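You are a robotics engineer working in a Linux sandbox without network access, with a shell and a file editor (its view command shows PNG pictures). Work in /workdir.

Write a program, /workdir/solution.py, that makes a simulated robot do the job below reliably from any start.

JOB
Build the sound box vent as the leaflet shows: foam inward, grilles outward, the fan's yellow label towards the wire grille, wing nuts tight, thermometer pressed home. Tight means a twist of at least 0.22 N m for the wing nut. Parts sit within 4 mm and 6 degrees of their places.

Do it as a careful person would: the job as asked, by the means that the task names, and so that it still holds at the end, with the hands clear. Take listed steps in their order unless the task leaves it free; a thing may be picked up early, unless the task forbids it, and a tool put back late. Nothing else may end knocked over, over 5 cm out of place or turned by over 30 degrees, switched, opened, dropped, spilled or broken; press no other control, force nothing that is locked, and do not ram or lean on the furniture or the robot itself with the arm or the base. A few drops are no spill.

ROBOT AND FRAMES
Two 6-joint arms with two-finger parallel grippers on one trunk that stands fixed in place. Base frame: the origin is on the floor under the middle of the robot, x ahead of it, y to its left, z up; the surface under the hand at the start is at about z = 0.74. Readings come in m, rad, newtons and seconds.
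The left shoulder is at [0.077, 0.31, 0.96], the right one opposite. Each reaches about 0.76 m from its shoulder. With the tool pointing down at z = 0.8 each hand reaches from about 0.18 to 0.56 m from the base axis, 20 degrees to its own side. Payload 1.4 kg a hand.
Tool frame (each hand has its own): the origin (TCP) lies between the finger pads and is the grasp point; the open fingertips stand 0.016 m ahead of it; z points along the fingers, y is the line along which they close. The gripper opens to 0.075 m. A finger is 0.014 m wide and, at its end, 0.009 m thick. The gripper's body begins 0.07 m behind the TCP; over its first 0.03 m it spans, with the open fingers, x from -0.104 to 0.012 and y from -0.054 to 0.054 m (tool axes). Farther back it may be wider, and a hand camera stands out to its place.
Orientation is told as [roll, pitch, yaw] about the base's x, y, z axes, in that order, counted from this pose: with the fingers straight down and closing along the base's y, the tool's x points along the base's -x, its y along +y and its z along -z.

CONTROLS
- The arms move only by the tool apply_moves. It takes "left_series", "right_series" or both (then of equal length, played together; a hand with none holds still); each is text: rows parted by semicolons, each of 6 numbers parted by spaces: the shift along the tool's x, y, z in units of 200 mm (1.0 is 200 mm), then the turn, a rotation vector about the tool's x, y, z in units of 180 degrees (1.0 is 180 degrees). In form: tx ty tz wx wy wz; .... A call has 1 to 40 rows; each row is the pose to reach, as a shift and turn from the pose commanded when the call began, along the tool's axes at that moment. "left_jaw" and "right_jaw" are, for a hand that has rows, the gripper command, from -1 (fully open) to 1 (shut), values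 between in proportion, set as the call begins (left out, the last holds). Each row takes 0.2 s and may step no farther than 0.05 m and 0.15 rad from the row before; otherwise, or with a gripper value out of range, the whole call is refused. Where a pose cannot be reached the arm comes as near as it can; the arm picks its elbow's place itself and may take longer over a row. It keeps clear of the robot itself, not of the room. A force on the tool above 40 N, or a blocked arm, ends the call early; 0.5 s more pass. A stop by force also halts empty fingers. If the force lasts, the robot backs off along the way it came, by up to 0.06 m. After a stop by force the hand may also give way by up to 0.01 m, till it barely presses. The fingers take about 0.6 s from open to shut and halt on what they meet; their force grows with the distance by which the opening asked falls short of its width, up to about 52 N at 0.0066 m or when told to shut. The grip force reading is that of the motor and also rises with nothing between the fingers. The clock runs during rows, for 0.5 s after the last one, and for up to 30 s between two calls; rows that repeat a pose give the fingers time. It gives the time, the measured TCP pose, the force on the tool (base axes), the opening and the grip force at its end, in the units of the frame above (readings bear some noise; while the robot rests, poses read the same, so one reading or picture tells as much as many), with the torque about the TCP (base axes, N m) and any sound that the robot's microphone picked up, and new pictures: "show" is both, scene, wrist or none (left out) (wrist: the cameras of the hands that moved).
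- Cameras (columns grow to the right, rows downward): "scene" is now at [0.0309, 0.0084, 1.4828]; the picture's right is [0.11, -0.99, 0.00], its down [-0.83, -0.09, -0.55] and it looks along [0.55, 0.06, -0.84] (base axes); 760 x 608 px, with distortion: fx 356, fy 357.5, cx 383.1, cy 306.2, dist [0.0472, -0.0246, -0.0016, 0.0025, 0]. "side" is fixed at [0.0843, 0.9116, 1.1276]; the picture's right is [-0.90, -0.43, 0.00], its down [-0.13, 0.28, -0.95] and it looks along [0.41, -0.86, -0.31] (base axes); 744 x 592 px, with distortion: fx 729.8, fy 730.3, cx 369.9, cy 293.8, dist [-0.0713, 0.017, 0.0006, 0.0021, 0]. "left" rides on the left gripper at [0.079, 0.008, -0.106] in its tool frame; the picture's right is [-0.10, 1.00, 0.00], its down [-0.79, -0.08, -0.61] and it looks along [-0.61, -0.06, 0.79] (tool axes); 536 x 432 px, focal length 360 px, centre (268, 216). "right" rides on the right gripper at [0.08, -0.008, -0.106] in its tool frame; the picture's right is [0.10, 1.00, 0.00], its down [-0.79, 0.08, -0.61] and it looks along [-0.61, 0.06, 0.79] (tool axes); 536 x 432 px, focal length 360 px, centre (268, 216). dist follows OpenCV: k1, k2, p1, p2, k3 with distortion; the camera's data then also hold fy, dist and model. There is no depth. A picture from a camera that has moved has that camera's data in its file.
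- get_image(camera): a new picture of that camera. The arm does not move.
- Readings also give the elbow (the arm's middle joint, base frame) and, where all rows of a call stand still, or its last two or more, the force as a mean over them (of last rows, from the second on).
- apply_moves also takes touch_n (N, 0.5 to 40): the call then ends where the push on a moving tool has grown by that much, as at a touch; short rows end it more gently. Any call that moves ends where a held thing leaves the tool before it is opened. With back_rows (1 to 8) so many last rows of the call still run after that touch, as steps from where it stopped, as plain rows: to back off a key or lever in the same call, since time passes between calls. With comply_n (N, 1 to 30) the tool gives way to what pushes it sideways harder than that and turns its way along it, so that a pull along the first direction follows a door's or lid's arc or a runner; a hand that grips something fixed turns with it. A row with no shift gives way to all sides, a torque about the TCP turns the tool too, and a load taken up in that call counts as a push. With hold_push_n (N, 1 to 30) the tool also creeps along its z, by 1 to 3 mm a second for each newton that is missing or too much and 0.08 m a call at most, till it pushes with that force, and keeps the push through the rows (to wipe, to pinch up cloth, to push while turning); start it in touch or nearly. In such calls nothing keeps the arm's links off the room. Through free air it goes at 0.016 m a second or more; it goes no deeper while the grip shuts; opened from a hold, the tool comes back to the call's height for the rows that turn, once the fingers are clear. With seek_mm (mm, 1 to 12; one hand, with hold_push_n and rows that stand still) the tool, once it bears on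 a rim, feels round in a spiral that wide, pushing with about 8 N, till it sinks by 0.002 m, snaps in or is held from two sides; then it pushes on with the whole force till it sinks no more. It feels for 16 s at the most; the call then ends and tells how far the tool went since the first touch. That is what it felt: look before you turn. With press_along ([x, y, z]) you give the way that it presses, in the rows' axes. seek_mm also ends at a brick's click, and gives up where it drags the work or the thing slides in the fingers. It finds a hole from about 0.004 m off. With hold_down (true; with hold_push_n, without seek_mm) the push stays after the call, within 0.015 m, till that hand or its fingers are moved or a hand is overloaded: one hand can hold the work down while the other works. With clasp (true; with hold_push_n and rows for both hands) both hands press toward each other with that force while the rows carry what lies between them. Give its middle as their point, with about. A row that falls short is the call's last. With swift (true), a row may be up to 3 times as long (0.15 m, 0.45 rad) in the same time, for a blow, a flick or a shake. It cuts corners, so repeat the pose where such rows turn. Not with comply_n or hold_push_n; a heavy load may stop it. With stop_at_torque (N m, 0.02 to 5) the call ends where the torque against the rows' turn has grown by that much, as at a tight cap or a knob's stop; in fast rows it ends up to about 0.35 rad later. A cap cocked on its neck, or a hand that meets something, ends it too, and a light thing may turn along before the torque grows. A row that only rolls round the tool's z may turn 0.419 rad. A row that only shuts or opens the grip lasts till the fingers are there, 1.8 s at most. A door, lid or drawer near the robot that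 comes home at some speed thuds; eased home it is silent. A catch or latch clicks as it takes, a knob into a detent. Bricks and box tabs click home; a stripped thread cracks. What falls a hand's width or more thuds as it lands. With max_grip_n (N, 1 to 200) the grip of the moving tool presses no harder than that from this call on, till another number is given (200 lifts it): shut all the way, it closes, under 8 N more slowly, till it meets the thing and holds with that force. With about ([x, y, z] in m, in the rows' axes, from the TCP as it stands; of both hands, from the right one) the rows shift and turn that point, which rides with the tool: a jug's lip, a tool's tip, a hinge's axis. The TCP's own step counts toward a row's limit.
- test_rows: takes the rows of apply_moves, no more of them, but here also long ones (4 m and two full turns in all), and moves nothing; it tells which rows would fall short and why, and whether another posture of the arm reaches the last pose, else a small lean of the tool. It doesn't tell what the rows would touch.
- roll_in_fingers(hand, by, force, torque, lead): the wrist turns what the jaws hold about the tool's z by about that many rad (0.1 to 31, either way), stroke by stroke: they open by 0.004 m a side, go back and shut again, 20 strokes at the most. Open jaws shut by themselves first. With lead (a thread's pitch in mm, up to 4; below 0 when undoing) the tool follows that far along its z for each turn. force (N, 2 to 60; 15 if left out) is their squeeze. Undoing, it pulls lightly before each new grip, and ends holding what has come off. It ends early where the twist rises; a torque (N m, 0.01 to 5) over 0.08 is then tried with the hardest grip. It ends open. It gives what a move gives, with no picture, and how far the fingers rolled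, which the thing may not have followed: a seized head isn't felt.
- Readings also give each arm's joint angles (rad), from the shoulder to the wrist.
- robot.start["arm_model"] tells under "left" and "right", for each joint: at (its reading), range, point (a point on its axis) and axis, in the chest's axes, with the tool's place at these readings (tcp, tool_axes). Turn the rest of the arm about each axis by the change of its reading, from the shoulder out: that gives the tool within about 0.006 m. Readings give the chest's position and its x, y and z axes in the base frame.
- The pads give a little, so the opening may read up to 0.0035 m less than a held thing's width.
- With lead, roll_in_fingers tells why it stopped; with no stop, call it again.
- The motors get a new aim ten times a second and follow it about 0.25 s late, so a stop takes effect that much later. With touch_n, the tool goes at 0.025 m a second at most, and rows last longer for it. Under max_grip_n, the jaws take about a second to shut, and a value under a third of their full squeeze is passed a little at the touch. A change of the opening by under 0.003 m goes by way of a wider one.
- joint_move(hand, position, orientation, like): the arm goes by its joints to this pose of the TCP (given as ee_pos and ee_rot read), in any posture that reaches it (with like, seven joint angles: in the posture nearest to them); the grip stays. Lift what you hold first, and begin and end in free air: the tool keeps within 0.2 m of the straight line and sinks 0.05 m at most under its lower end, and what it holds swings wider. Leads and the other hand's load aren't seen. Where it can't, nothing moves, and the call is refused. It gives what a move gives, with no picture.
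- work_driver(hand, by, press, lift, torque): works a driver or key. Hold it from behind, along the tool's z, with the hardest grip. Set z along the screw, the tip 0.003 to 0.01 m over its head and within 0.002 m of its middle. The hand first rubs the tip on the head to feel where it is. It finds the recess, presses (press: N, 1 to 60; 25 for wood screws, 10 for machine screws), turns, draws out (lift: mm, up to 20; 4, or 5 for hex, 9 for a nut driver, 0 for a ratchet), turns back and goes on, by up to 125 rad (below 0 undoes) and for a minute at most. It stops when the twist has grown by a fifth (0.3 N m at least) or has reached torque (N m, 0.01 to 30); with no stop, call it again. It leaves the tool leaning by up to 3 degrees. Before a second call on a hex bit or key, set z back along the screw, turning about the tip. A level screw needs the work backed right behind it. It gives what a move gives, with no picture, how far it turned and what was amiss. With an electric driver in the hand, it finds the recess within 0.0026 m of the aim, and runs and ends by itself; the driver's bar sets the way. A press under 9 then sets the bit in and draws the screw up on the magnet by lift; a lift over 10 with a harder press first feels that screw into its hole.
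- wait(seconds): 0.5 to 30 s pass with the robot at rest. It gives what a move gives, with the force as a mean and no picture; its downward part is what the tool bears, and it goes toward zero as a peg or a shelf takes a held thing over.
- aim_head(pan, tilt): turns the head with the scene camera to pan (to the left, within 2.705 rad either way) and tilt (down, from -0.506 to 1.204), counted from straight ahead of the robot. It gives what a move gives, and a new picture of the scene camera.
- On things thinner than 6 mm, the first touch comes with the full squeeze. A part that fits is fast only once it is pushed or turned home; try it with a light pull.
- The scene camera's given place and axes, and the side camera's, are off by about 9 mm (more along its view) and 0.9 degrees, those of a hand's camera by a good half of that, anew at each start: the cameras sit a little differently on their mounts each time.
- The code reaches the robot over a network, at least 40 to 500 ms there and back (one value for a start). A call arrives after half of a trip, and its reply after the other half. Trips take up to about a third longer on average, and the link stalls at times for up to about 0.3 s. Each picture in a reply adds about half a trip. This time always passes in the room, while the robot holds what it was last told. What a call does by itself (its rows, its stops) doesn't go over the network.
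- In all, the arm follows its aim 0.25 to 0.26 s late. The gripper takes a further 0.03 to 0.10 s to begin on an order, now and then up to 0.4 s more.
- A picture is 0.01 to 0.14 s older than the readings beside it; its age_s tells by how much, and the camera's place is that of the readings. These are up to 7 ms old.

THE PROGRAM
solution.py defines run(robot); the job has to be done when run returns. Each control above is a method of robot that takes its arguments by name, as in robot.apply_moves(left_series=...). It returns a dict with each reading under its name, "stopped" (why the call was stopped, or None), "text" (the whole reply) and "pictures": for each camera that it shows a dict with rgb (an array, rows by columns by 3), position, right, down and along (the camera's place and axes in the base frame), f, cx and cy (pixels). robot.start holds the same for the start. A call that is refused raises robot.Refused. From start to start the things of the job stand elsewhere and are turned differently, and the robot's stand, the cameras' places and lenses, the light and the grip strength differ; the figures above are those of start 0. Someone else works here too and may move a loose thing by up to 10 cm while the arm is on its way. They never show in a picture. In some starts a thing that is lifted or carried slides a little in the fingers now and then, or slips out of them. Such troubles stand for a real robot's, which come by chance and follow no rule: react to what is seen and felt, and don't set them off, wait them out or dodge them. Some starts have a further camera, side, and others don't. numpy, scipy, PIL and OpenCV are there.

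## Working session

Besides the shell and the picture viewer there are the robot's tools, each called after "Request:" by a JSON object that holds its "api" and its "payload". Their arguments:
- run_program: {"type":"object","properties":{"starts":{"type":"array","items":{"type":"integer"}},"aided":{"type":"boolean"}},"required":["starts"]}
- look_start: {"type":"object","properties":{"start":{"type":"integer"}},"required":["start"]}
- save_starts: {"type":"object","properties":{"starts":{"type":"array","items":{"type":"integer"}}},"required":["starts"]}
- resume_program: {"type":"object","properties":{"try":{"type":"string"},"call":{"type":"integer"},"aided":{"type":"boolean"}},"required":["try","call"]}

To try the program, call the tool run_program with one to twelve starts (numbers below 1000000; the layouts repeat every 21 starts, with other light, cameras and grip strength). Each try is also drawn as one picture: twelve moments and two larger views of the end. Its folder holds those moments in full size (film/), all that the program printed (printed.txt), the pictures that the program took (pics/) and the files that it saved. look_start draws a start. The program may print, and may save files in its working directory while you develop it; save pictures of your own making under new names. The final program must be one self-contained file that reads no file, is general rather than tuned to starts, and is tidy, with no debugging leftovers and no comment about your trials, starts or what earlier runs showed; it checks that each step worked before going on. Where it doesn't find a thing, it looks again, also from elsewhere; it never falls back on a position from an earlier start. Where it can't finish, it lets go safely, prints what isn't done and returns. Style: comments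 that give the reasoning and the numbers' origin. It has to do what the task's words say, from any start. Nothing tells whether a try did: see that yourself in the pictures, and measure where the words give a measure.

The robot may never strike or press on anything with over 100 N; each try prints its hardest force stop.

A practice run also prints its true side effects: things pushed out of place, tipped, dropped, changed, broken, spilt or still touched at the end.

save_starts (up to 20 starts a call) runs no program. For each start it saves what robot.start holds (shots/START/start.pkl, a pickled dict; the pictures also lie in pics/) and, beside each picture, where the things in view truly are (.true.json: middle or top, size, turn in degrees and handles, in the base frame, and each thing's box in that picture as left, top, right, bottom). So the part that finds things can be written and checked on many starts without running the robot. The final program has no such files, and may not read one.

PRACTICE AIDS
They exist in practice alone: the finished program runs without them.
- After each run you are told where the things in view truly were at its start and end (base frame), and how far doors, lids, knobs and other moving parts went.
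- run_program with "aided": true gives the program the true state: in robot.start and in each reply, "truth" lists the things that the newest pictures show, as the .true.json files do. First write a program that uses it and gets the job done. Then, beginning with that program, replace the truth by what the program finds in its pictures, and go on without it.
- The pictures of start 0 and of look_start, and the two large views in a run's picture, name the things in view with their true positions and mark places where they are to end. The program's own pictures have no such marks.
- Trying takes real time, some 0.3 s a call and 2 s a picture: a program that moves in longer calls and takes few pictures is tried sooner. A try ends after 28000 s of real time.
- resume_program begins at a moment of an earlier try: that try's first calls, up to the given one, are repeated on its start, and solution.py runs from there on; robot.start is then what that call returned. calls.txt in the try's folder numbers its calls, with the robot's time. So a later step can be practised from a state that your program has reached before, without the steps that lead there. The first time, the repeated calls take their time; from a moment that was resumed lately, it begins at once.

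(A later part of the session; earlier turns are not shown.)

```bash
cd /workdir; cat dev/k4.py
```

```text
# ---------------------------------------------------------------------------------------------
# Finding the things.

def sweep(attitudes, spots, yaws):
    """Every attitude (a pose at the table's origin), at every spot (x, y), turned by every yaw."""
    turned = (pose(R=turn(2, np.asarray(yaws, float)))[:, None] @ np.array(attitudes)).reshape(-1, 4, 4)
    return (pose(np.insert(np.asarray(spots, float), 2, 0, axis=1))[:, None] @ turned).reshape(-1, 4, 4)


def patch(middle, radius, step):
    line = np.arange(-round(radius / step), round(radius / step) + 1) * step
    grid = np.stack(np.meshgrid(line, line), -1).reshape(-1, 2)
    return grid[np.linalg.norm(grid, axis=1) <= radius + 1e-6] + middle[:2]


def resting(shape, R, level):
    """The pose with attitude R at which a shape's lowest corner lies at the given level."""
    return pose([0, 0, level - (shape.corners @ R.T)[:, 2].min()], R)


# How things can come to lie, other than upright: turns about their x and y axes (degrees).
FACE_DOWN, FACE_UP, ON_END, ON_OTHER_END = (-90, 0), (90, 0), (0, 90), (0, -90)
LYING = dict(baffle=[FACE_UP, ON_END], filter=[FACE_UP, ON_END], louvre=[FACE_UP, FACE_DOWN, ON_END, ON_OTHER_END],
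             grille=[FACE_UP, FACE_DOWN, ON_END, ON_OTHER_END], wall=[FACE_UP, FACE_DOWN], fan=[FACE_UP, FACE_DOWN],
             buffer=[(90, 0)], nut=[(90, 0), (122, 0)], thermometer=[(a, 0) for a in (92, 60, 35, 10, 180)])


def attitudes(kind, level=TABLE_Z):
    """The ways in which a thing can rest on a flat surface; the first is the usual one."""
    if kind == "leaflet":
        return [pose([0, 0, level], turn(1, LEAFLET_LEAN))]
    ways = [(0, 0)] * (kind != "thermometer") + LYING.get(kind, [])
    return [resting(SHAPES[kind], turn(0, a * DEG) @ turn(1, b * DEG), level) for a, b in ways]


# The table as a half-space, and the plate that carries the arms (measured from the side camera's pictures).
GROUND = Shape(box(GREEN, 4000, 4000, (-200, 0)), box(OTHER, (-100, 158), 1040, (75, 153)))
SEATED = spread(0.4, 0.2, 0.7, 0.6)
NOWHERE = up(-5)
BOARDS = ("rack", "tray", "floor", "lid")
COMES_ON = dict(baffle="rack", fan="tray", thermometer="tray")
# What gives a thing away in a picture: a material, about how high that lies (mm), and how finely to search (mm).
SIGNS = dict(rack=(BLUE, 60, 12), leaflet=(PAPER, 0, 25), tray=(WOOD, 38, 15), floor=(WOOD, 18, 15), lid=(WOOD, 9, 15),
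             fan=(DARK, 35, 12), baffle=(DARK, 40, 8), filter=(BLUE, 30, 10), louvre=(WOOD, 20, 12), grille=(WOOD, 20, 12),
             wall=(WOOD, 20, 15), buffer=(DARK, 7, 4), nut=(CHROME, 8, 4), thermometer=(CHROME, 15, 6))


def about(point, axis, degrees):
    return pose(point) @ pose(R=turn(axis, np.array(degrees) * DEG)) @ pose(-point)


def twins(kind):
    """The turns that leave a thing looking nearly as it did: in a panel's plane, and end for end."""
    centre = SHAPES[kind].centre
    if kind == "leaflet":
        # Its printed lines also pass for its edges, so it is tried farther along them.
        return [flat_pose(0, step * np.array([-2, -1, 1, 2]), 0, 0) for step in (0.025, 0.008)]
    found = [about(centre, 2, (90, 180, 270) if kind == "tray" else (180,))] * (kind in ("tray", "floor", "lid", *SEATS))
    if kind in SEATS and kind != "fan":
        found.insert(0, about(np.array([0, 0, TALL * MM / 2]), 1, (180,) if kind in ("baffle", "wall") else (90, 180, 270)))
    return found


def middle(thing):
    return carry(thing.pose, thing.shape.centre)


def sits(thing, T, within):
    """Whether a thing is that near the pose T; how a round one is turned, or a two-faced one, does not matter."""
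    off = gap(T, thing.pose)
    if thing.name in ("baffle", "filter") and T[:3, 1] @ thing.pose[:3, 1] < 0:
        off = gap(T @ place(0, 0, 180), thing.pose)
    if thing.name in ("buffer", "nut", "thermometer"):
        off[3:] = np.linalg.norm(T[:3, 2] - thing.pose[:3, 2]), 0, 0
    return (np.abs(off) < within).all()


class Room:
    def __init__(self, rig):
        self.rig, self.world, self.things = rig, rig.world, {}
        self.table = Node(self.world, "table", None, up(TABLE_Z))

    def add(self, kind, parent=None, T=None, sigma=None):
        thing = Node(self.world, kind, parent, NOWHERE if T is None else T, sigma, SHAPES[kind])
        # What does not ride on a board has to be seen from close by before it is taken.
        thing.sure = parent is not None
        self.things.setdefault(kind, []).append(thing)
        return thing

    def at_rest(self, without=()):
        return [thing for things in self.things.values() for thing in things
                if thing.name != "leaflet" and not any(node in without for node in thing.line)]

    def obstacles(self, without=(), arm=None):
        """The boxes of the table, of all things but these and what rides on them, and of an arm."""
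        frames, half = boxes([(up(TABLE_Z), GROUND)] + [(thing.pose, thing.shape) for thing in self.at_rest(without) + self.things["leaflet"]])
        if arm:
            more = arm.boxes(arm.q)
            frames, half = np.vstack([frames, more[0]]), np.vstack([half, more[1] + 0.01])
        return frames, half

    def on_level(self, picture, pixels, z):
        origin, rays = picture.camera.pose[:3, 3], picture.rays(np.asarray(pixels, float))
        return (origin + rays * (z - origin[2]) / np.minimum(rays[:, 2:], -1e-3))[:, :2]

    def find_table(self, picture):
        green = cv2.morphologyEx((picture.suits[..., GREEN] > 0.6).astype(np.uint8), cv2.MORPH_OPEN, np.ones((3, 3)))
        _, labels, stats, _ = cv2.connectedComponentsWithStats(cv2.dilate(green, np.ones((25, 25))))
        # The rim is drawn in by 5 px (12 mm), about what the camera's own error may put it out by.
        green = cv2.erode(green, np.ones((11, 11))) * (labels == 1 + stats[1:, cv2.CC_STAT_AREA].argmax())
        pixels = np.argwhere(green)[::3, ::-1]
        rim = cv2.approxPolyDP(cv2.convexHull(pixels.astype(np.int32)), 2, True)[:, 0]
        self.rim = picture.rays(rim.astype(float)) @ picture.camera.pose[:3, :3]
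        self.place_table()

    def place_table(self):
        """Lay the rim on the table's plane, by what is now known of the head camera's pose."""
        eye, rays = self.rig.head.pose[:3, 3], self.rim @ self.rig.head.pose[:3, :3].T
        self.outline = (eye + rays * (TABLE_Z - eye[2]) / np.minimum(rays[:, 2:], -1e-3))[:, :2]
        corners = np.array([[x, y, z] for x, y in self.outline / MM for z in (-30, 0)], float)
        self.table.shape = Shape((GREEN, corners))

    def on_table(self, spots, margin):
        """Which of the spots lie that far within the table's rim."""
        sides = self.table.shape.planes[np.abs(self.table.shape.planes[:, 2]) < 0.5]
        return (spots[..., :2] @ sides[:, :2].T + sides[:, 3]).max(-1) < -margin

    def ground(self, spots, without=None):
        """The height of the table, or of the board that lies there, at each spot."""
        level = np.full(len(spots), TABLE_Z)
        for board in self.at_rest([without]):
            if board.name in BOARDS:
                corners = board.shape.corners[:8]
                local = carry(inv(board.pose), np.insert(spots, 2, board.pose[2, 3], axis=1))[:, :2]
                over = ((local > corners.min(0)[:2]) & (local < corners.max(0)[:2])).all(1)
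                level = np.where(over, np.maximum(level, board.pose[2, 3] + corners[:, 2].max()), level)
        return level

    def slots(self, kind):
        """The slots, as (board, pose on it), in which a panel of this kind can stand."""
        rack, floor = self.things["rack"][0], self.things["floor"][0]
        if kind == "wall":
            found = [(rack, at) for at in RACKED[kind]] + [(floor, at) for at in SEATS[kind]]
        elif kind == "fan":
            found = [(floor, at) for at in SEATS[kind]]
        else:
            found = [(rack, at) for at in RACK_BAFFLES + RACKED["filter"] + RACKED["louvre"] + RACKED["grille"]]
            found += [(floor, at) for at in SEATS[kind] + [(x, y, 0) for x in (-30, 0, 30) for _, y, _ in SEATS["wall"]]]
        return [(board, place(*at) @ place(0, 0, a)) for board, at in found for a in (0, 180)]

    def odd_spots(self, picture, thing):
        """Spots on the table under pixels that have the thing's colour and that nothing known accounts for."""
        material, height, step = SIGNS[thing.name]
        mask = cv2.morphologyEx((picture.suits[..., material] > 0.5).astype(np.uint8), cv2.MORPH_OPEN, np.ones((3, 3)))
        pixels, found = np.argwhere(mask)[:, ::-1], []
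        hidden = [node for node in self.world.nodes if thing in node.line]
        levels = np.unique(self.ground(patch(self.outline.mean(0), 0.8, 0.08), thing).round(2))
        for level in [TABLE_Z] if thing.name in BOARDS + ("leaflet",) else levels:
            z = level + height * MM
            spots = np.unique(np.round(self.on_level(picture, pixels, z) / (step * MM)), axis=0) * step * MM
            spots = spots[self.on_table(spots, -0.005)]
            if thing.name not in BOARDS + ("leaflet",):
                spots = spots[np.abs(self.ground(spots, thing) - level) < 0.007]
            if thing.name == "thermometer":
                # The leaflet is as white as the dial, and its outline is known only roughly.
                leaflet = self.things["leaflet"][0]
                spots = spots[(np.abs(carry(inv(leaflet.pose), np.insert(spots, 2, z, axis=1))[:, :2]) > [0.025, 0.26]).any(1)]
            seen = picture.project(np.insert(spots, 2, z, axis=1))
            known = self.world.cast(picture.camera.pose[:3, 3], picture.rays(seen), hidden)[2]
            found.append(spots[picture.suit(seen, known) < 0.5])
        return np.vstack(found)

    def find(self, picture, thing, near=None, seats=(), avoid=(), askew=False):
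        """Find a thing, with what rides on it, anywhere or within 15 cm of a point, but not at the points to avoid.
        It may lie in one of the seats, or (askew) lean on something. Returns the match's merit."""
        kind, shape, spots = thing.name, thing.shape, self.odd_spots(picture, thing)
        board = kind in BOARDS + ("leaflet",)
        if near is not None:
            spots = np.vstack([spots[np.linalg.norm(spots - near[:2], axis=1) < 0.15], patch(near, 0.01, 0.01)])
        poses = sweep(attitudes(kind), spots, np.arange(0, 360, 360 if kind == "buffer" and not askew else 7.5 if board else 15) * DEG)
        if not board:
            poses[:, :2, 3] -= carry(poses, shape.centre)[:, :2] - poses[:, :2, 3]
            poses[:, 2, 3] += self.ground(carry(poses, shape.centre)[:, :2], thing) - TABLE_Z
        slots = (self.slots(kind) if kind in SEATS else []) + [(seat.parent, seat.T) for seat in seats]
        likely = np.array([holder.pose @ T for holder, T in slots] + [thing.pose])
        likely = likely[(likely[:, 2, 3] > 0) & (near is None or np.linalg.norm(likely[:, :2, 3] - near[:2], axis=1) < 0.15)]
        poses = np.vstack([poses, likely])
        centres = carry(poses, shape.centre)

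        def prior(T):
            """A thing mostly rests in its usual way, best of all in a slot or where it was, and near the board that it comes on."""
            at, upright = carry(T, shape.centre), T[:, 2, 2]
            known = (np.linalg.norm(at[:, None] - carry(likely, shape.centre), axis=2) < 0.016) & (
                np.abs(np.abs(T[:, None, 2, :3]) - np.abs(likely[:, 2, :3])).max(2) < 0.3) & (upright[:, None] * likely[:, 2, 2] > -0.5)
            sunk = carry(T, shape.corners)[..., 2].min(1) < self.ground(at[:, :2], thing) - 0.006
            bonus = np.where(known.any(1), 0.5, 0.3 * (upright > 0.9) * (kind != "thermometer") - 0.5 * (upright < -0.9) - 0.5 * sunk * (kind in SEATS))
            if kind in COMES_ON and near is None:
                bonus -= np.clip(8 * (np.linalg.norm(at - middle(self.things[COMES_ON[kind]][0]), axis=1) - 0.28), 0, 1)
            return bonus

        # No guess may lie within another thing, or a seated panel would be taken for its lost twin.
        free = np.all([node.shape.distance(carry(inv(node.pose), centres)) > 0.002 for node in self.at_rest([thing]) if not board]
                      + [np.linalg.norm(centres - point, axis=1) > 0.06 for point in avoid] + [centres[:, 2] > 0], 0)
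        if not free.any():
            return 0
        riders = {node: node.shape for node in self.at_rest() if node.parent is thing}
        thing.shape = Shape(*shape.solids, *[solid for node in riders for solid in node.shape.moved(node.T)])
        for node in riders:
            node.shape = None
        sigma = spread(8, 0.3, 0.05, 2.5) if board else spread(0.6 * SIGNS[kind][2], 0.5, 0.3, 8)
        if kind == "thermometer" or askew and not board:
            sigma = spread(0.6 * SIGNS[kind][2], 1 + 60 * shape.radius, 7, 8)
        merit = hunt(self.world, picture, thing, poses[free], sigma, 6 if near is None else 4, prior, twins(kind))
        for node, own in {**riders, thing: shape}.items():
            node.shape = own
        self.read_marks(picture, thing)
        if kind == "thermometer":
            # It is round, so its x axis may as well be level.
            thing.T = thing.T @ flat_pose(0, 0, 0, math.atan2(-thing.pose[2, 0], thing.pose[2, 1]))
        fitting = [(holder, T) for holder, T in slots if sits(thing, holder.pose @ T, spread(6, 3, 5, 8))]
        if fitting:
            thing.put(*fitting[-1], SEATED)
        elif not board:
            # What reaches into another part has most likely borrowed that part's edges.
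            others = boxes([(node.pose, node.shape) for node in self.at_rest([thing]) if node.name not in BOARDS])
            merit -= 1.0 * (clearance(boxes([(thing.pose[None], shape)]), others)[0] < -0.005)
        say("   find", kind, bool(thing.parent), merit, *self.world.note, len(poses), middle(thing) * 1e3, thing.pose[:3, 2], yaw_of(thing.pose) / DEG)
        return merit

    def read_marks(self, picture, thing):
        """Make sure which way round a thing lies whose outline hardly tells. False if the picture does not show it."""
        read = {"fan": self.read_label, "lid": self.read_hole}.get(thing.name)
        return not read or read(picture, thing)

    def read_label(self, picture, fan):
        """Turn the fan's pose round if the colour of its hub says so. False if the hub does not show well."""
        eye = picture.camera.pose[:3, 3]
        facing = unit(eye - middle(fan)) @ fan.pose[:3, 1]
        hub = fan.shape.centre + np.insert(patch(np.zeros(2), 0.009, 0.003), 1, math.copysign(0.0125, facing), axis=1)
        pixels = picture.project(carry(fan.pose, hub))
        shows = picture.inside(pixels) & (self.world.cast(eye, picture.rays(pixels))[1] == self.world.nodes.index(fan))
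        if abs(facing) < 0.3 or shows.mean() < 0.7:
            return False
        if (picture.suit(pixels[shows], YELLOW).mean() > 0.3) != (facing > 0):
            fan.put(fan.parent, fan.T @ place(0, 0, 180), spread(2, 0.5, 0.5, 2), True)
        return True

    def read_hole(self, picture, lid):
        """Turn the lid's pose round if the thermometer's hole shows at its other end. False if that stays unclear."""
        eye, dips = picture.camera.pose[:3, 3], []
        for end in (1, -1):
            spots = carry(lid.pose, np.insert(patch(end * MM * np.array(PROBE_HOLE), 0.008, 0.001), 2, LID * MM, axis=1))
            pixels = picture.project(spots)
            shows = picture.inside(pixels) & (self.world.cast(eye, spots - eye)[0] > 0.99)
            # The hole, an eighth of this patch, takes over 35 % of the wood's red away; grain and noise under 8 %.
            red = picture.rgb[(*np.rint(pixels[shows]).astype(int).T[::-1], 0)]
            dips.append(1 - np.percentile(red, 4) / np.median(red) if shows.mean() > 0.8 else 0.2)
        self.world.dips = dips  # DEV
        if dips[1] > dips[0] + 0.12:
            lid.put(lid.parent, lid.T @ place(0, 0, 180), spread(1.5, 0.3, 0.1, 0.5), True)
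        return abs(dips[1] - dips[0]) > 0.12

    def survey(self, picture):
        """Find all things in the head's picture, the large ones first."""
        self.find_table(picture)
        for kind, contents in (("rack", RACKED), ("leaflet", {}), ("tray", ON_TRAY), ("floor", {}), ("lid", {})):
            board = self.add(kind)
            for name, places in contents.items():
                for at in places:
                    self.add(name, board, place(*at), SEATED if kind == "rack" else spread(1.5, 0.1, 0.1, 2))
            self.find(picture, board)
        for kind in ("fan", "baffle", "baffle", "baffle", "thermometer"):
            merit = self.find(picture, thing := self.add(kind))
        # The thermometer is small and mirrors the table; a weak match would only stand in the way as a phantom.
        if merit < 1.8:
            thing.put(None, NOWHERE @ self.things["tray"][0].pose, np.zeros(6))
```

```bash
cd /workdir; sed -n 60,268p dev/k3.py
```

```text
FRICTION = np.array([0.33, 1.25, 0.85, 0.65, 0.65, 0.75]) * DEG
PLAY, JITTER = spread(3.5, 3, 0.6, 0.7), spread(0.6, 0.5, 0.12, 0.16)
HAND_MOUNT = np.array([3 * MM, 3 * MM, 6.5 * MM, 0.3 * DEG, 0.3 * DEG, 0.3 * DEG])
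# About how far the hand and its load travel for a radian of each joint (m).
LEVER = np.array([0.45, 0.45, 0.35, 0.28, 0.22, 0.14])


class Trouble(Exception):
    """A step did not work; whoever catches this looks again and tries anew."""


def camera_pose(data):
    u, _, v = np.linalg.svd(np.stack([data["right"], data["down"], data["along"]], 1))
    return pose(data["position"], u @ v)


def read_pose(reply, hand):
    return pose(reply[hand + "_ee_pos"], Rotation.from_euler("xyz", reply[hand + "_ee_rot"]).as_matrix() @ DOWN)


class Arm:
    def __init__(self, rig, name):
        self.rig, self.name, self.links, world = rig, name, [], rig.world
        for axis, error, shape in zip(JOINT_AXES, JOINT_ERROR, LINK_SHAPES):
            self.links.append(Node(world, "link", (self.links or [None])[-1], None, np.eye(6)[3 + axis] * error, shape))
        self.hand = Node(world, "hand", self.links[-1], None, PLAY, HAND_SHAPE)
        self.fingers = [Node(world, "finger", self.hand, None, np.eye(6)[1] * 0.2 * MM, finger_shape(s)) for s in (1, -1)]
        self.camera = Node(world, "camera", self.hand, None, HAND_MOUNT, CAMERA_SHAPE)
        self.grasp = Node(world, "grasp", self.hand)
        start = rig.robot.start
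        self.camera.read = inv(read_pose(start, name)) @ camera_pose(start["pictures"][name])
        self.q = ik(name, read_pose(start, name))[0]
        self.command = self.q.copy()
        self.lag = np.array([-FRICTION, FRICTION])
        self.held, self.jaw = None, OPENING
        self.update(start)

    def update(self, reply):
        q = ik(self.name, read_pose(reply, self.name))[0]
        moved = np.abs(q - self.q).max()
        self.hand.fade(math.exp(-moved / (50 * DEG)), PLAY)
        self.hand.loosen(JITTER * min(moved / (0.3 * DEG), 1))
        self.q, self.width = q, reply[self.name + "_grip_width"]
        self.force = np.array(reply[self.name + "_wrist_force"])
        for node, T in zip(self.links + [self.hand], arm_links(self.name, q)):
            node.read = T
        for node, side in zip(self.fingers, (1, -1)):
            node.read = pose([0, side * self.width / 2, 0])

    @property
    def pose(self):
        return self.hand.pose

    @property
    def offsets(self):
        return np.array([rotvec(link.T[:3, :3])[axis] for link, axis in zip(self.links, JOINT_AXES)])

    def solve(self, T):
        """The joint readings at which the tool truly has the poses T, and the room left to the joints' ends."""
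        return ik(self.name, T @ inv(self.hand.T), self.offsets)

    def parts(self, T, opening):
        """The hand's parts, as (poses, shape) pairs, with the tool at the poses T."""
        fingers = [(T @ flat_pose(0, side * opening / 2, 0, 0), shape) for side, shape in zip((1, -1), FINGER_BULK)]
        return [(T, HAND_SHAPE), (T @ self.camera.read, CAMERA_SHAPE), *fingers]

    def boxes(self, q, opening=None):
        """The boxes of the arm at a row of joint readings: as it is now, or empty with this opening."""
        links = chain(self.name, q + self.offsets)
        T = links[-1] @ self.hand.T
        placed = [(link, shape) for link, shape in zip(links, LINK_SHAPES) if shape]
        if opening is None:
            opening = max(self.width, self.jaw)
            if self.held:
                placed.append((T @ inv(self.pose) @ self.held.pose, self.held.shape))
        return boxes(placed + self.parts(T, opening))

    def route(self, goal, obstacles, margin=0.025):
        """A joint path to the goal: straight up, along the straight joint line raised over whatever
        is in its way, and straight down. On a table higher is safer, so no search is needed."""
        line = np.linspace(self.q, goal, 3 + int(np.linalg.norm((goal - self.q) * LEVER) / 0.03))
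        tools, layers, stuck = fk(self.name, line + self.offsets) @ self.hand.T, [line], False
        for height in np.arange(1, 19) * 0.015:
            q, room = self.solve(up(height) @ tools)
            # Where the tool cannot rise as it is turned, the shoulder alone lifts it on.
            stuck = stuck | (room < 0.005)
            layers.append(np.where(stuck[:, None], layers[-1] - np.eye(6)[1] * 0.015 / LEVER[1], q))
        layers = np.array(layers)
        room = clearance(self.boxes(layers.reshape(-1, 6)), obstacles, margin).reshape(len(layers), -1)
        # The other hand may be overhead; then the way must stay lower.
        for top in (19, 12, 7, 3, 1):
            least = np.minimum.accumulate(room[top - 1::-1])[::-1]
            need = (least >= least[-1] - 0.001).argmax(0)
            if least[-1].min() > 0.006 and all(room[:need[k] + 1, k].min() > min(room[0, k] - 0.005, 0.003) for k in (0, -1)):
                break
        else:
            raise Trouble("no free way")
        n = np.arange(len(line))
        level = np.max([np.interp(n, [i, j], need[[i, j]], 0, 0) for i, j in itertools.combinations(n, 2)], 0)
        across = [[np.interp(level[k], range(len(layers)), joint) for joint in layers[:, k].T] for k in n]
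        # The arm follows 0.25 s late, so it rests at the two corners not to cut them.
        return list(np.vstack([layers[need[0]:0:-2, 0][::-1], across[0 if need[0] else 1:], layers[need[-1]:0:-2, -1], line[-1:]]))

    def send(self, commands, jaw=None, **options):
        """Play joint commands as rows, split where a row would step too far."""
        path, limits = [self.command], np.array([0.04, 0.14]) * (3 if options.get("swift") else 1)
        for q in commands:
            for count in itertools.count(1):
                part = np.linspace(path[-1], q, count + 1)
                poses = fk(self.name, part)
                if (np.linalg.norm(gap(poses[:-1], poses[1:]).reshape(-1, 2, 3), axis=2) <= limits).all():
                    break
            path += list(part[1:])
        if jaw is not None:
            self.jaw = jaw
            options[self.name + "_jaw"] = float(np.clip(1 - 2 * jaw / OPENING, -1, 1))
        for first in range(1, len(path), 40):
            part = np.array(path[first:first + 40])
            rows = gap(fk(self.name, self.command), fk(self.name, part)) / np.repeat([0.2, math.pi], 3)
            options[self.name + "_series"] = "; ".join(" ".join("%.6f" % v for v in row) for row in rows)
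            reply = self.rig.call("apply_moves", **options)
            self.command = self.q.copy() if reply["stopped"] else part[-1]
            if reply["stopped"]:
                break
            if "out of reach" in reply["text"]:
                self.resync()
        return reply

    def follow(self, path, touching=False, **options):
        """Move the joints' readings along a path: each command runs ahead of its joint by the friction in the
        way it goes. In free air, that friction is learnt from where the joints come to rest. A tool that is
        `touching` stays behind its path, so each joint's way is then reckoned from where it stands."""
        commands, last, ahead, way = [], self.q, self.command - self.q, np.full(6, -1)
        learn = options.pop("learn", not touching)
        for q in path:
            since = self.q if touching else last
            moves = np.abs(q - since) > 0.04 * DEG
            way, last = np.where(moves, q > since, way), np.where(moves, q, since)
            ahead = np.where(moves, self.lag[way, range(6)], ahead)
            commands.append(np.clip(last + ahead, Q_LOW + 0.002, Q_HIGH - 0.002))
        reply = self.send(commands, **options)
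        if reply["stopped"] and (learn or "left the tool" in reply["stopped"]):
            raise Trouble(reply["stopped"])
        for j in np.flatnonzero((way >= 0) & learn):
            self.lag[way[j], j] += 0.4 * np.clip(self.command[j] - self.q[j] - self.lag[way[j], j], -0.6 * DEG, 0.6 * DEG)
        return reply

    def glide(self, *poses, step=0.012, **options):
        """Move the tool through these poses along straight lines."""
        path = [self.pose]
        for T in poses:
            way = gap(path[-1], T)
            count = 2 + int(max(np.linalg.norm(way[:3]) / step, np.linalg.norm(way[3:]) / 0.1))
            path += list(path[-1] @ nudge(np.linspace(0, 1, count + 1)[1:, None] * way))
        q, room = self.solve(np.array(path[1:]))
        if room.min() < -0.03:
            raise Trouble("out of reach")
        return self.follow(list(q), **options)

    def lift(self, height, **options):
        """Raise the tool by that much, or as far as it can go."""
        q, room = self.solve(up(np.linspace(0, height, 3 + int(height / 0.012))[1:]) @ self.pose)
        if room[0] > -0.01:
            self.follow(list(q[np.minimum.accumulate(room) > -0.01]), **options)

    def home_in(self, T, within, point=(0, 0, 0), tries=5):
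        """Glide to T, and go on correcting until a point that rides with the tool is that near its place."""
        for _ in range(tries):
            miss = gap(self.pose, T)
            if max(np.linalg.norm(miss[:3] + np.cross(miss[3:], point)), 0.06 * np.linalg.norm(miss[3:])) < within:
                break
            self.glide(T)

    def resync(self):
        """Make the command known again, after the robot could not reach it."""
        T = fk(self.name, self.q)
        self.command = self.q.copy()
        self.rig.call("joint_move", hand=self.name, position=T[:3, 3].tolist(),
                      orientation=Rotation.from_matrix(T[:3, :3] @ DOWN).as_euler("xyz").tolist())

    def relax(self):
        """Stop pressing: command each joint into the middle of its friction."""
        self.send([self.q + self.lag.mean(0)])

    def set_jaw(self, opening, **options):
        return self.send([self.command] * 2, jaw=opening, **options)


class Rig:
    """The robot and the belief about it and the room."""

    def __init__(self, robot):
        self.robot, self.world = robot, World()
        self.head = Node(self.world, "camera", None, None, 1.8 * HAND_MOUNT)
        self.arms = {name: Arm(self, name) for name in SIDE}

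    def call(self, control, **arguments):
        reply = getattr(self.robot, control)(**arguments)
        if "left_ee_pos" in reply:
            for arm in self.arms.values():
                arm.update(reply)
        return reply

    def picture(self, camera):
        data = self.call("get_image", camera=camera)["pictures"][camera]
        if camera in self.arms:
            return Picture(data, self.arms[camera].camera)
        self.head.read = camera_pose(data)
        return Picture(data, self.head)
```

```bash
cd /workdir; cut -c1-220 runs/026_start159/out.txt | tail -28; cat dev/k5.py | sed -n 1,135p
```

```text
      @6
   glance right 0.59 0.84 [0.3 6.4 -2.2] [-0.6 -0.1 0.4]
      @8
   glance left 0.55 0.67 [3.4 -6.0 -5.9] [-1.8 2.7 -3.4]
      @11
   glance left 0.50 0.52 [-15.6 -3.1 -5.6] [1.6 1.2 1.0]
      @14
== step 2  call 14 cpu 44.02 t 78.60
  plan drag [463.5 -11.9] 0.008 60 ([405.0 -11.9 -90.0])
  plan floor ((right [0.0 -74.0 9.0] [0.0 0.0 -1.0] table405,-12,-90)) 18.87 2 0
   glance right 0.50 0.68 [-1.1 -5.7 -0.5] [0.2 0.4 0.1]
      @17
   confirm floor 1 0.68 88685.67 0.94 [-0.0 0.0 0.0] [-0.0 0.0 0.0]
   width 0.022 0.0221 grip off [-0.8 0.6 -6.2] [0.1 -0.1 -0.0]
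   !! 24 stopped stopped in row 6 (right hand): the held thing left the tool; the commanded pose is now the measured one
FAILED 2  np.arange(-5, 6) * 0.01, np.arange(81, 100, 3) * DEG, price)
    ~~~~~~~~~^^^^^^^^^^^^^^^^^^^^^^^^^^^^^^^^^^^^^^^^^^^^^^^^^^^^^^^^^^^^^^^^^^^^^^^^^^^^^^^^^^^^^^^^^^^^^^^^^^^^^^^^^^^^^^^^^^^^^^^^
  File "solution.py", line 2034, in drag
    arm.glide(goal.pose @ inv(thing.pose) @ arm.pose, learn=False)
    ~~~~~~~~~^^^^^^^^^^^^^^^^^^^^^^^^^^^^^^^^^^^^^^^^^^^^^^^^^^^^^
  File "solution.py", line 936, in glide
    return self.follow(list(q), **options)
           ~~~~~~~~~~~^^^^^^^^^^^^^^^^^^^^
  File "solution.py", line 921, in follow
    raise Trouble(reply["stopped"])
<run_path>.Trouble: stopped in row 6 (right hand): the held thing left the tool; the commanded pose is now the measured one

== end call 27 t 113.30


# ---------------------------------------------------------------------------------------------
# Choosing grips, hands and places to regrip.

X, Y, Z = np.eye(3)
# The corners of a fingertip, in the tool's axes (mm).
TIP = np.array([[8.3, 0, 15.6], [-4.2, 0, 15.6], [-11.1, 0, 9.3]])
Grip = collections.namedtuple("Grip", "pose width cost skew", defaults=[0.0])


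def pinch(point, across, toward, depth=0.0):
    """The tool's pose (from mm) closing along `across`, the fingers pointing along `toward`,
    with the point that far ahead of the TCP."""
    return pose((point - depth * toward) * MM, np.stack([np.cross(across, toward), across, toward], -1))


def slant(degrees, way=X):
    """Straight down, leant towards a level direction."""
    return way * math.sin(degrees * DEG) - Z * math.cos(degrees * DEG)


def tip_pinch(across, tilt):
    """A pinch of a small thing that stands on its origin, the fingertips 1.5 mm above its base."""
    T = pinch(np.zeros(3), across, slant(tilt, np.cross(Z, across)))
    tips = carry(T, TIP * MM)
    return pose(-tips[:2].mean(0) * [1, 1, 0] + (1.5 * MM - tips[:, 2].min()) * Z) @ T


def heading(degrees):
    return turn(2, degrees * DEG) @ X


@functools.cache
def grips(kind, dragging=False):
    """The ways to hold a thing, in its own axes, as arrays. The cost says how little a way is liked."""
    low, high = SHAPES[kind].corners.min(0) / MM, SHAPES[kind].corners.max(0) / MM
    ways = []
    for flip, tilt in itertools.product((1, -1), range(-80, 81, 8)):
        lean = (tilt / 45) ** 2
        if kind in SEATS:
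            # By an edge, deep enough for the whole pad (it ends 10 mm behind the TCP): the top, or else an end or the foot.
            y, width, end = (low[1] + high[1]) / 2, high[1] - low[1], high[0] - 11
            for x in range(-96, 97, 12) if kind == "wall" else (-end, 0, end):
                ways.append((pinch(np.array([x, y, high[2] - 12]), flip * Y, slant(tilt)), width, lean + abs(x) / (150 if kind == "wall" else 80)))
            if abs(tilt) <= 48 and tilt % 16 == 0:
                for x, z, a in [(side * end, z, -90 * side) for side in (1, -1) for z in (13, 43)] + [(0, 10, 180)]:
                    ways.append((pinch(np.array([x, y, z]), flip * Y, slant(a + tilt)), width, lean + 1))
        if kind == "lid" and not dragging and abs(tilt) <= 48:
            ways += [(pinch(np.array([-3, 0, z]), flip * Y, slant(tilt)), 20.4, lean + (z - 28) / 5) for z in (28, 32)]
        if abs(tilt) > 40:
            continue
        if kind == "baffle":
            # Across its width, which is the only way when it lies flat.
            for z, side in itertools.product((43, 72), (-88, 0, 88)):
                ways.append((pinch(z * Z, flip * X, slant(side + tilt, Y), 8), 60, 1.5))
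        if kind in ("filter", "louvre", "grille"):
            # Lying flat, these are narrow enough for the fingers only across the tab.
            ways += [(pinch(-8 * Z, flip * X, slant(side + tilt, Y), 11), 36, 2.5) for side in (-88, 88)]
        if kind == "floor":
            # By the web between a wall's slot and the board's edge.
            ways += [(pinch(y * Y + 9 * Z, flip * Y, slant(tilt)), 22.1, lean) for y in (-74, 74)]
        if kind == "lid" and dragging:
            # Leaning across the handle, one fingertip at its foot and the other over its far edge.
            for roll in range(-39, 40, 3):
                R = turn(0, roll * DEG)
                width = 20.4 * R[1, 1] + 19 * abs(R[2, 1])
                tips = np.array([-3, 0, 10]) - np.sign(roll) * (10.2 * Y - width / 2 * R @ Y)
                ways.append((pinch(tips, flip * R @ Y, R @ slant(tilt), 15), width, 3 * lean + abs(roll) / 15))
        if kind == "buffer":
            ways += [(tip_pinch(flip * heading(a), tilt), 22, lean) for a in range(0, 180, 20)]
        if kind == "nut":
            # By the hub, the wings standing out between the fingers.
            ways.append((tip_pinch(flip * Y, tilt), 14, 3 * lean))
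        if kind == "thermometer":
            for a in range(0, 180, 30):
                across = flip * heading(a)
                for side in (0, 88, 180, -88):
                    toward = slant(side + tilt, np.cross(Z, across))
                    ways += [(pinch(5.6 * Z, across, toward, depth), 39.5, lean / 4 + depth / 20) for depth in (4, 10)]
                    # The stem will do to fetch it by.
                    ways += [(pinch(-17 * Z, across, toward, 10), 4.9, 1.5)] * (side != 0 and tilt % 16 == 0)
                # Or the dial between face and back, the fingertips stopping short of the stem.
                if tilt % 16 == 0:
                    ways += [(pinch(5.6 * Z + 13 * across, face * Z, -turn(2, tilt * DEG) @ across, 9), 11.3, 1) for face in (1, -1)]
    poses, widths, costs = map(np.array, zip(*ways))
    return Grip(poses, widths * MM, costs)


class Seat:
    """A place for a thing: a pose on a parent; how deep the thing sinks in after its first touch; how far
    aside (along its y) it comes down; and how far (rad) the hand must be able to turn it there."""

    def __init__(self, parent, T, depth=0.0, aside=0.0, twist=0.0, cost=0.0):
        self.parent, self.T, self.depth, self.aside, self.twist, self.cost = parent, T, depth, aside, twist, cost

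    @property
    def pose(self):
        return self.parent.pose @ self.T


def opening_for(width, skew=0.0):
    return np.minimum(width + 0.014 + 0.04 * np.abs(np.sin(skew)), OPENING)


def skewed(thing, T, angle):
    """Tool poses turned on the spot: about the vertical, or about the lid's handle, since the lid has room only to tilt."""
    axis = thing.pose[:3, 0] if thing.name == "lid" else Z
    return pose(T[..., :3, 3], Rotation.from_rotvec(angle * axis).as_matrix() @ T[..., :3, :3])


def hover(shape, T, obstacles):
    """How far a thing must rise from T to be 12 mm above whatever stands within 20 mm of it."""
    heights = np.arange(0.012, 0.2, 0.004)
    room = clearance(boxes([(up(heights) @ T, shape)]), obstacles, 0.02)
    return next((h for k, h in enumerate(heights) if (room[k:] >= np.minimum(0.02, 0.0115 + heights[k:] - h)).all()), 0.2)


def rise(thing, T, tool):
    """How far the tool must rise for its fingertips to be 15 mm above the thing at T (the floor's studs aside)."""
    corners = thing.shape.corners[:8 if thing.name == "floor" else None]
    return np.maximum(carry(T, corners)[..., 2].max(-1)[..., None] + 0.031 - tool[..., 2, 3], 0.02)


def strain(room):
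    """The cost of a posture by the room (rad) it leaves to the joints' ends, which corrections will need."""
    safe = np.maximum(room, 0.01)
    return np.where(room > 0.01, (0.035 / safe) ** 2 + 0.02 / safe, np.inf)


class Planner:
    """Finds the hand, the grip and the stops on the way that bring a thing to one of its goals."""

    def __init__(self, room, thing, holder=None, dragging=False, variety=0.0):
        self.room, self.thing, self.holder, self.dragging = room, thing, holder, dragging
```

```bash
cd /workdir; grep -n "twist\|tight\|wings\|truth wing\|width" runs/026_start156/out.txt | tail -75 | cut -c1-170
```

```text
27:   width 0.0223 0.0221 grip off [0.2 0.1 1.9] [0.0 -0.4 -0.1]
41:   width 0.0199 0.021 grip off [-0.7 0.6 -0.1] [0.2 -0.1 -0.3]
67:   width 0.0198 0.021 grip off [-0.3 0.2 -0.1] [0.3 -0.1 0.1]
91:   width 0.0587 0.06 grip off [-0.9 -0.2 0.8] [-0.1 -0.2 -0.1]
101:   width 0.0197 0.021 grip off [-0.7 0.9 -0.3] [-0.1 -0.3 0.1]
132:   width 0.0137 0.01502 grip off [0.9 0.2 0.8] [0.1 0.2 0.1]
155:   width 0.0141 0.01502 grip off [0.2 -1.3 0.3] [0.3 -0.2 0.1]
174:   width 0.014 0.01502 grip off [0.4 -0.1 -0.6] [-0.1 0.1 0.1]
195:   width 0.0136 0.01502 grip off [0.1 0.2 -0.7] [0.3 -0.1 0.1]
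245:   width 0.0222 0.0204 grip off [0.6 -0.2 0.4] [-0.1 0.1 -0.0]
379:   width 0.0198 0.022 grip off [-0.9 0.5 0.5] [-0.3 0.0 -0.2]
397:   width 0.0135 0.014 grip off [-0.9 0.7 -0.1] [-0.1 -0.1 0.1]
412:   twist 0 180.00 176.39 964.00 [-1.1 -2.2 -0.0] [0.0 1.6 0.6] [14.0 -27.0 9.0] 13.50
413:   twist 0 0 2.15 967.20 [2.6 1.9 1.5] [1.7 3.2 0.2] [0.0 -6.0 -2.0] 55.90
414:   twist 1 180.00 176.43 971.00 [0.9 -3.3 2.3] [0.4 1.9 -0.2] [26.0 -19.0 3.0] 13.40
415:   twist 1 0 4.22 974.30 [2.1 2.1 2.6] [1.9 3.0 -0.5] [0.0 -5.0 0.0] 55.80
416:   twist 2 180.00 176.45 978.00 [0.9 -3.7 3.2] [1.9 2.3 -0.3] [23.0 -11.0 4.0] 13.60
417:   twist 2 0 4.18 981.10 [2.6 2.7 2.2] [1.5 2.8 -0.9] [3.0 -5.0 1.0] 56.10
418:   twist 3 180.00 176.21 985.00 [1.6 -4.1 3.2] [0.2 1.9 -0.1] [29.0 -23.0 4.0] 13.50
419:   twist 3 0 2.20 988.20 [2.8 2.9 2.9] [2.0 3.4 1.2] [0.0 -10.0 2.0] 55.90
420:   twist 4 180.00 176.14 992.00 [2.4 -5.0 3.4] [1.4 1.8 -0.1] [24.0 -5.0 6.0] 13.20
421:   twist 4 0 4.45 995.40 [2.4 2.4 2.0] [2.0 2.9 0.9] [-1.0 -2.0 0.0] 55.80
422:   twist 5 180.00 176.35 999.20 [2.1 -4.8 2.7] [1.8 2.4 -0.2] [26.0 -3.0 6.0] 13.40
423:   twist 5 0 4.20 1002.50 [2.6 2.5 2.0] [1.2 2.4 -0.1] [2.0 -7.0 -3.0] 55.80
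424:   twist 6 180.00 176.14 1006.20 [1.9 -4.5 2.8] [0.7 1.5 0.7] [30.0 -18.0 8.0] 13.20
425:   twist 6 0 2.32 1009.40 [2.7 2.3 2.3] [3.2 2.7 0.5] [0.0 -4.0 -2.0] 56.00
426:   twist 7 180.00 176.08 1013.30 [2.0 -4.6 2.3] [1.6 2.0 -0.8] [26.0 -8.0 7.0] 12.80
427:   twist 7 0 4.31 1016.40 [3.0 3.2 2.6] [2.1 2.4 -0.6] [-2.0 -4.0 -1.0] 56.20
428:   twist 8 180.00 176.12 1020.20 [1.7 -4.4 1.8] [0.2 0.3 -0.5] [29.0 -21.0 6.0] 12.50
429:   twist 8 0 4.09 1023.30 [3.3 2.8 2.5] [1.8 3.5 -0.8] [0.0 -6.0 1.0] 56.40
430:   twist 9 180.00 176.19 1027.00 [1.1 -4.0 2.5] [2.5 3.3 0.3] [-1.0 -4.0 1.0] 19.60
431:   twist 9 0 4.32 1030.10 [2.7 2.9 2.0] [1.7 4.2 0.0] [2.0 -4.0 -3.0] 55.90
432:   twist 10 180.00 176.32 1034.00 [1.4 -4.3 2.9] [1.9 2.9 0.6] [-1.0 1.0 6.0] 19.80
435:   wings 1.37 (0.55 895.21 1634.70) (1.37 -0.26 -0.84) [-0.5 0.6 0.9] [0.7 0.4 37.5]
442:   width 0.0133 0.014 grip off [0.1 0.6 -0.1] [-0.1 0.1 -0.1]
443:   twist 10 144.52 143.61 1051.70 [-1.6 -0.4 -1.0] [1.2 -0.3 5.6] [15.0 7.0 6.0] 13.30
445:   twist 10 180.00 170.31 1056.50 [-1.7 0.1 -1.3] [0.1 0.7 0.2] [-23.0 15.0 -8.0] 13.30
446:   twist 10 172.31 170.73 1057.40 [-0.7 -0.6 -0.9] [0.2 -0.1 2.4] [-11.0 2.0 9.0] 13.30
447:   twist 10 174.31 172.61 1058.30 [-0.8 -0.5 -1.7] [0.6 1.2 -1.7] [12.0 -21.0 8.0] 13.30
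448:   twist 10 176.31 174.62 1059.30 [-0.8 -0.2 -1.6] [0.5 2.6 0.7] [9.0 -13.0 7.0] 13.30
449:   twist 10 178.31 176.36 1060.10 [-1.4 0.3 -1.4] [0.3 1.8 -1.1] [13.0 -18.0 6.0] 13.30
450:   twist 10 180.00 178.27 1061.00 [0.4 -0.4 -1.8] [1.8 4.1 1.1] [-17.0 4.0 5.0] 13.30
451:   twist 10 0 3.00 1064.50 [-0.0 2.9 -0.2] [2.5 2.4 -0.3] [3.0 -5.0 -1.0] 56.00
452:   twist 11 2.00 -0.42 1066.40 [0.9 -0.8 -1.9] [2.8 2.8 0.7] [-7.0 1.0 5.0] 19.50
453:   twist 11 4.00 2.12 1067.20 [0.1 0.2 -1.3] [0.2 1.6 3.3] [-7.0 4.0 5.0] 19.50
454:   twist 11 6.00 4.48 1068.10 [1.2 -0.1 -1.1] [1.8 -0.2 2.8] [-7.0 5.0 7.0] 19.50
455:   twist 11 66.00 63.85 1075.80 [0.6 -0.9 -1.0] [-1.3 -2.0 0.4] [-2.0 11.0 11.0] 19.50
456:   twist 11 126.00 123.73 1083.50 [0.5 -1.2 -0.6] [2.7 2.4 -1.1] [14.0 9.0 14.0] 19.50
457:   twist 11 180.00 177.71 1090.60 [0.6 -1.5 -0.5] [0.6 2.9 0.0] [12.0 -7.0 10.0] 19.50
458:   twist 11 0 3.00 1093.70 [0.9 2.4 0.7] [2.5 2.6 1.0] [-1.0 -5.0 -1.0] 55.60
459:   twist 12 60.00 57.50 1106.20 [3.1 0.1 -0.3] [-1.1 -4.9 -0.2] [-2.0 19.0 12.0] 19.70
460:   twist 12 120.00 117.36 1113.90 [2.6 -1.0 -0.0] [2.7 3.0 0.6] [17.0 10.0 15.0] 19.70
461:   twist 12 180.00 176.97 1121.60 [3.7 -2.1 0.3] [1.6 2.2 -0.3] [30.0 -9.0 21.0] 19.70
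462:   twist 12 0 1.03 1124.80 [0.1 2.3 -0.4] [1.2 3.1 -0.4] [-1.0 0.0 -1.0] 55.70
463:   twist 13 2.00 0.35 1126.70 [0.9 1.3 -1.3] [0.8 0.6 4.0] [-3.0 0.0 5.0] 19.70
464:   twist 13 4.00 2.38 1127.50 [1.0 1.2 -1.3] [0.6 0.1 3.1] [0.0 1.0 11.0] 19.70
465:   twist 13 6.00 4.27 1128.40 [0.8 1.1 -1.3] [-0.4 -3.7 0.4] [-2.0 -1.0 11.0] 19.70
466:   twist 13 8.00 6.18 1129.30 [1.2 0.8 -1.5] [-1.3 -2.9 0.0] [1.0 5.0 10.0] 19.70
467:   twist 13 10.00 7.90 1130.20 [0.9 1.0 -1.4] [-0.9 -5.0 0.9] [1.0 4.0 15.0] 19.70
468:   twist 13 12.00 10.10 1131.00 [1.2 0.8 -1.4] [-0.7 -3.0 0.0] [5.0 5.0 14.0] 19.70
469:   twist 13 14.00 12.00 1131.90 [1.0 0.8 -1.4] [-1.9 -3.9 0.0] [3.0 0.0 15.0] 19.70
470:   twist 13 16.00 13.93 1132.80 [0.6 1.0 -1.2] [-1.5 -3.3 0.2] [7.0 0.0 10.0] 19.70
471:   twist 13 76.00 73.31 1140.50 [1.1 -0.4 -0.8] [-0.9 -3.1 0.4] [-1.0 4.0 11.0] 19.70
472:   twist 13 136.00 132.13 1148.20 [1.3 -1.4 -0.4] [3.5 2.6 -0.8] [19.0 11.0 39.0] 19.70
473:   twist 13 138.00 133.51 1149.10 [1.5 -1.5 -0.4] [2.7 2.1 0.4] [27.0 7.0 51.0] 19.70
474:   tight 13 138.00 0.51
477:   wings 1.91 (0.73 822.12 1588.43) (1.91 -0.19 -0.72) [-0.1 -0.4 0.8] [0.2 0.0 41.9]
```

```bash
cd /workdir; grep "== " runs/026_start156/out.txt | cut -c1-120; head -c 1500 runs/026_start156/calls.txt; ls runs/026_start156 | head -20; ls runs/026_start156/pics | wc -l; grep -n "share" dev/k1.py dev/mock*.py | head -20; cat mockall.sh
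```

```text
== step 0  call 0 cpu 1.34 t 0
== step 1  call 4 cpu 35.97 t 5.60
== step 2  call 13 cpu 43.06 t 63.70
== step 3 (baffle 2) call 29 cpu 46.78 t 96.00
== step 4 (baffle 1) call 53 cpu 57.24 t 154.70
== step 5 (baffle 0) call 78 cpu 73.13 t 211.90
== step 8 (louvre 0) call 129 cpu 96.86 t 323.30
== step 9 (grille 0) call 175 cpu 112.94 t 428.70
== step 12  call 246 cpu 130.35 t 572.40
== step 25  call 275 cpu 143.69 t 632.30
== step 13 (0) call 318 cpu 257.91 t 859.60
== step 17 (0) call 346 cpu 268.42 t 914.10
== step 24 (0) call 395 cpu 275.77 t 1037.60
== end call 438 t 1164.00
1 1.8 s apply_moves
2 4.4 s apply_moves
3 5.6 s aim_head
4 5.9 s get_image
5 41.7 s apply_moves
6 41.8 s get_image
7 47.0 s apply_moves
8 47.2 s get_image
9 52.4 s apply_moves
10 59.1 s apply_moves
11 59.3 s get_image
12 63.7 s apply_moves
13 63.8 s get_image
14 71.7 s apply_moves
15 78.4 s apply_moves
16 78.5 s get_image
17 80.7 s apply_moves
18 81.8 s apply_moves
19 82.9 s apply_moves
20 84.0 s apply_moves
21 85.1 s apply_moves
22 86.3 s apply_moves
23 87.6 s apply_moves
24 88.7 s apply_moves
25 89.5 s apply_moves
26 90.8 s apply_moves
27 92.3 s apply_moves
28 96.0 s apply_moves
29 96.1 s get_image
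30 104.5 s apply_moves
31 108.9 s apply_moves
32 109.1 s get_image
33 118.7 s apply_moves
34 118.8 s get_image
35 121.5 s apply_moves
36 123.0 s apply_moves
37 124.1 s apply_moves
38 125.5 s apply_moves
39 127.0 s apply_moves
40 135.8 s apply_moves
41 137.7 s apply_moves
42 137.9 s get_image
43 140.8 s apply_moves
44 141.8 s apply_moves
45 142.9 s apply_moves
46 144.1 s apply_moves
47 145.7 s apply_moves
48 149.4 s apply_moves
49 150.6 s apply_moves
50 151.7 s apply_moves
51 153.0 s apply_moves
52 154.7 s apply_moves
53 154.8 s get_image
54 161.8 s apply_moves
55 162.0 s get_image
56 169.8 s apply_moves
57 170.0 s get_image
58 178.5 s apply_moves
59 178.7 s get_image
60 180.7 s apply_moves
61 181.8 s apply_moves
62 183.5 s apply_moves
63 184.5 s apply_moves
64 185.6 s apply_moves
65 186.9 s apply_moves
66 188.3 s apply_moves
67 193.5 s apply_moves
68 193.7 s get_image
69 196.7 s calls.txt
film
film.png
log.pkl
out.txt
pics
printed.txt
snap_006.pkl
snap_008.pkl
snap_011.pkl
snap_013.pkl
snap_016.pkl
snap_029.pkl
snap_032.pkl
snap_034.pkl
snap_042.pkl
snap_053.pkl
snap_055.pkl
snap_057.pkl
snap_059.pkl
158
dev/k1.py:53:        # Small faces get more than their share, since they tell most about a pose.
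dev/k1.py:54:        share = area ** 0.7 / (area ** 0.7).sum()
dev/k1.py:55:        pick = np.searchsorted(np.cumsum(share), n / len(n))
dev/k1.py:56:        f, area = f[pick], (area / share / len(n))[pick]
dev/k1.py:278:        share = (np.arange(len(edge)) - np.repeat(np.cumsum(count) - count, count) + 0.5) / count[edge]
dev/k1.py:280:        X = ends[edge, 0] + share[:, None] * way
dev/k1.py:366:    """Match the things' edges to the picture and update the belief. Returns the share of the outline
dev/k1.py:371:    state, share = np.zeros(L.shape[1]), 0.0
dev/k1.py:375:            share = 0.0
dev/k1.py:386:        # Points of one edge share their errors (0.5 px of blur, 0.25 mm of shape), so long edges count less.
dev/k1.py:400:        share = np.average(found[best], weights=s["plain"] * s["length"]) * (state @ state < 25 + 2 * len(V))
dev/k1.py:402:    if share <= least:
dev/k1.py:405:        return share
dev/k1.py:408:    return share
dev/k1.py:432:    pixels), how many pixels of it should show, and the share of them that suit their material."""
dev/k1.py:504:        share = fit(world, picture, [thing], tries=12)
dev/k1.py:506:        merit = (colour[0] + 4 * (share - 0.25) * seen[0]) / (seen[0] + 0.3 * fullest)
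dev/k1.py:507:        results.append((merit + prior(thing.pose[None])[0], merit, thing.pose, world.save(), (share, colour[0], seen[0])))
dev/k1.py:517:    thing.share = best[4][0]
dev/mock.py:26:Hands.review=Job.inspect=lambda s:0; Hands.glance=lambda s,*a: types.SimpleNamespace(share=1); Hands.confirm=lambda s,*a: True; Hands.overview=lambda s: None
#!/bin/bash
# mockall.sh verbose layouts...
cd /workdir; export OMP_NUM_THREADS=1 OPENBLAS_NUM_THREADS=1; V=$1; shift
printf '%s\n' "$@" | xargs -P2 -I{} sh -c "python dev/mock.py $V {} > tmp/mock_{}.txt 2>&1"
for l in "$@"; do tail -1 tmp/mock_$l.txt | cut -c1-330; done
```

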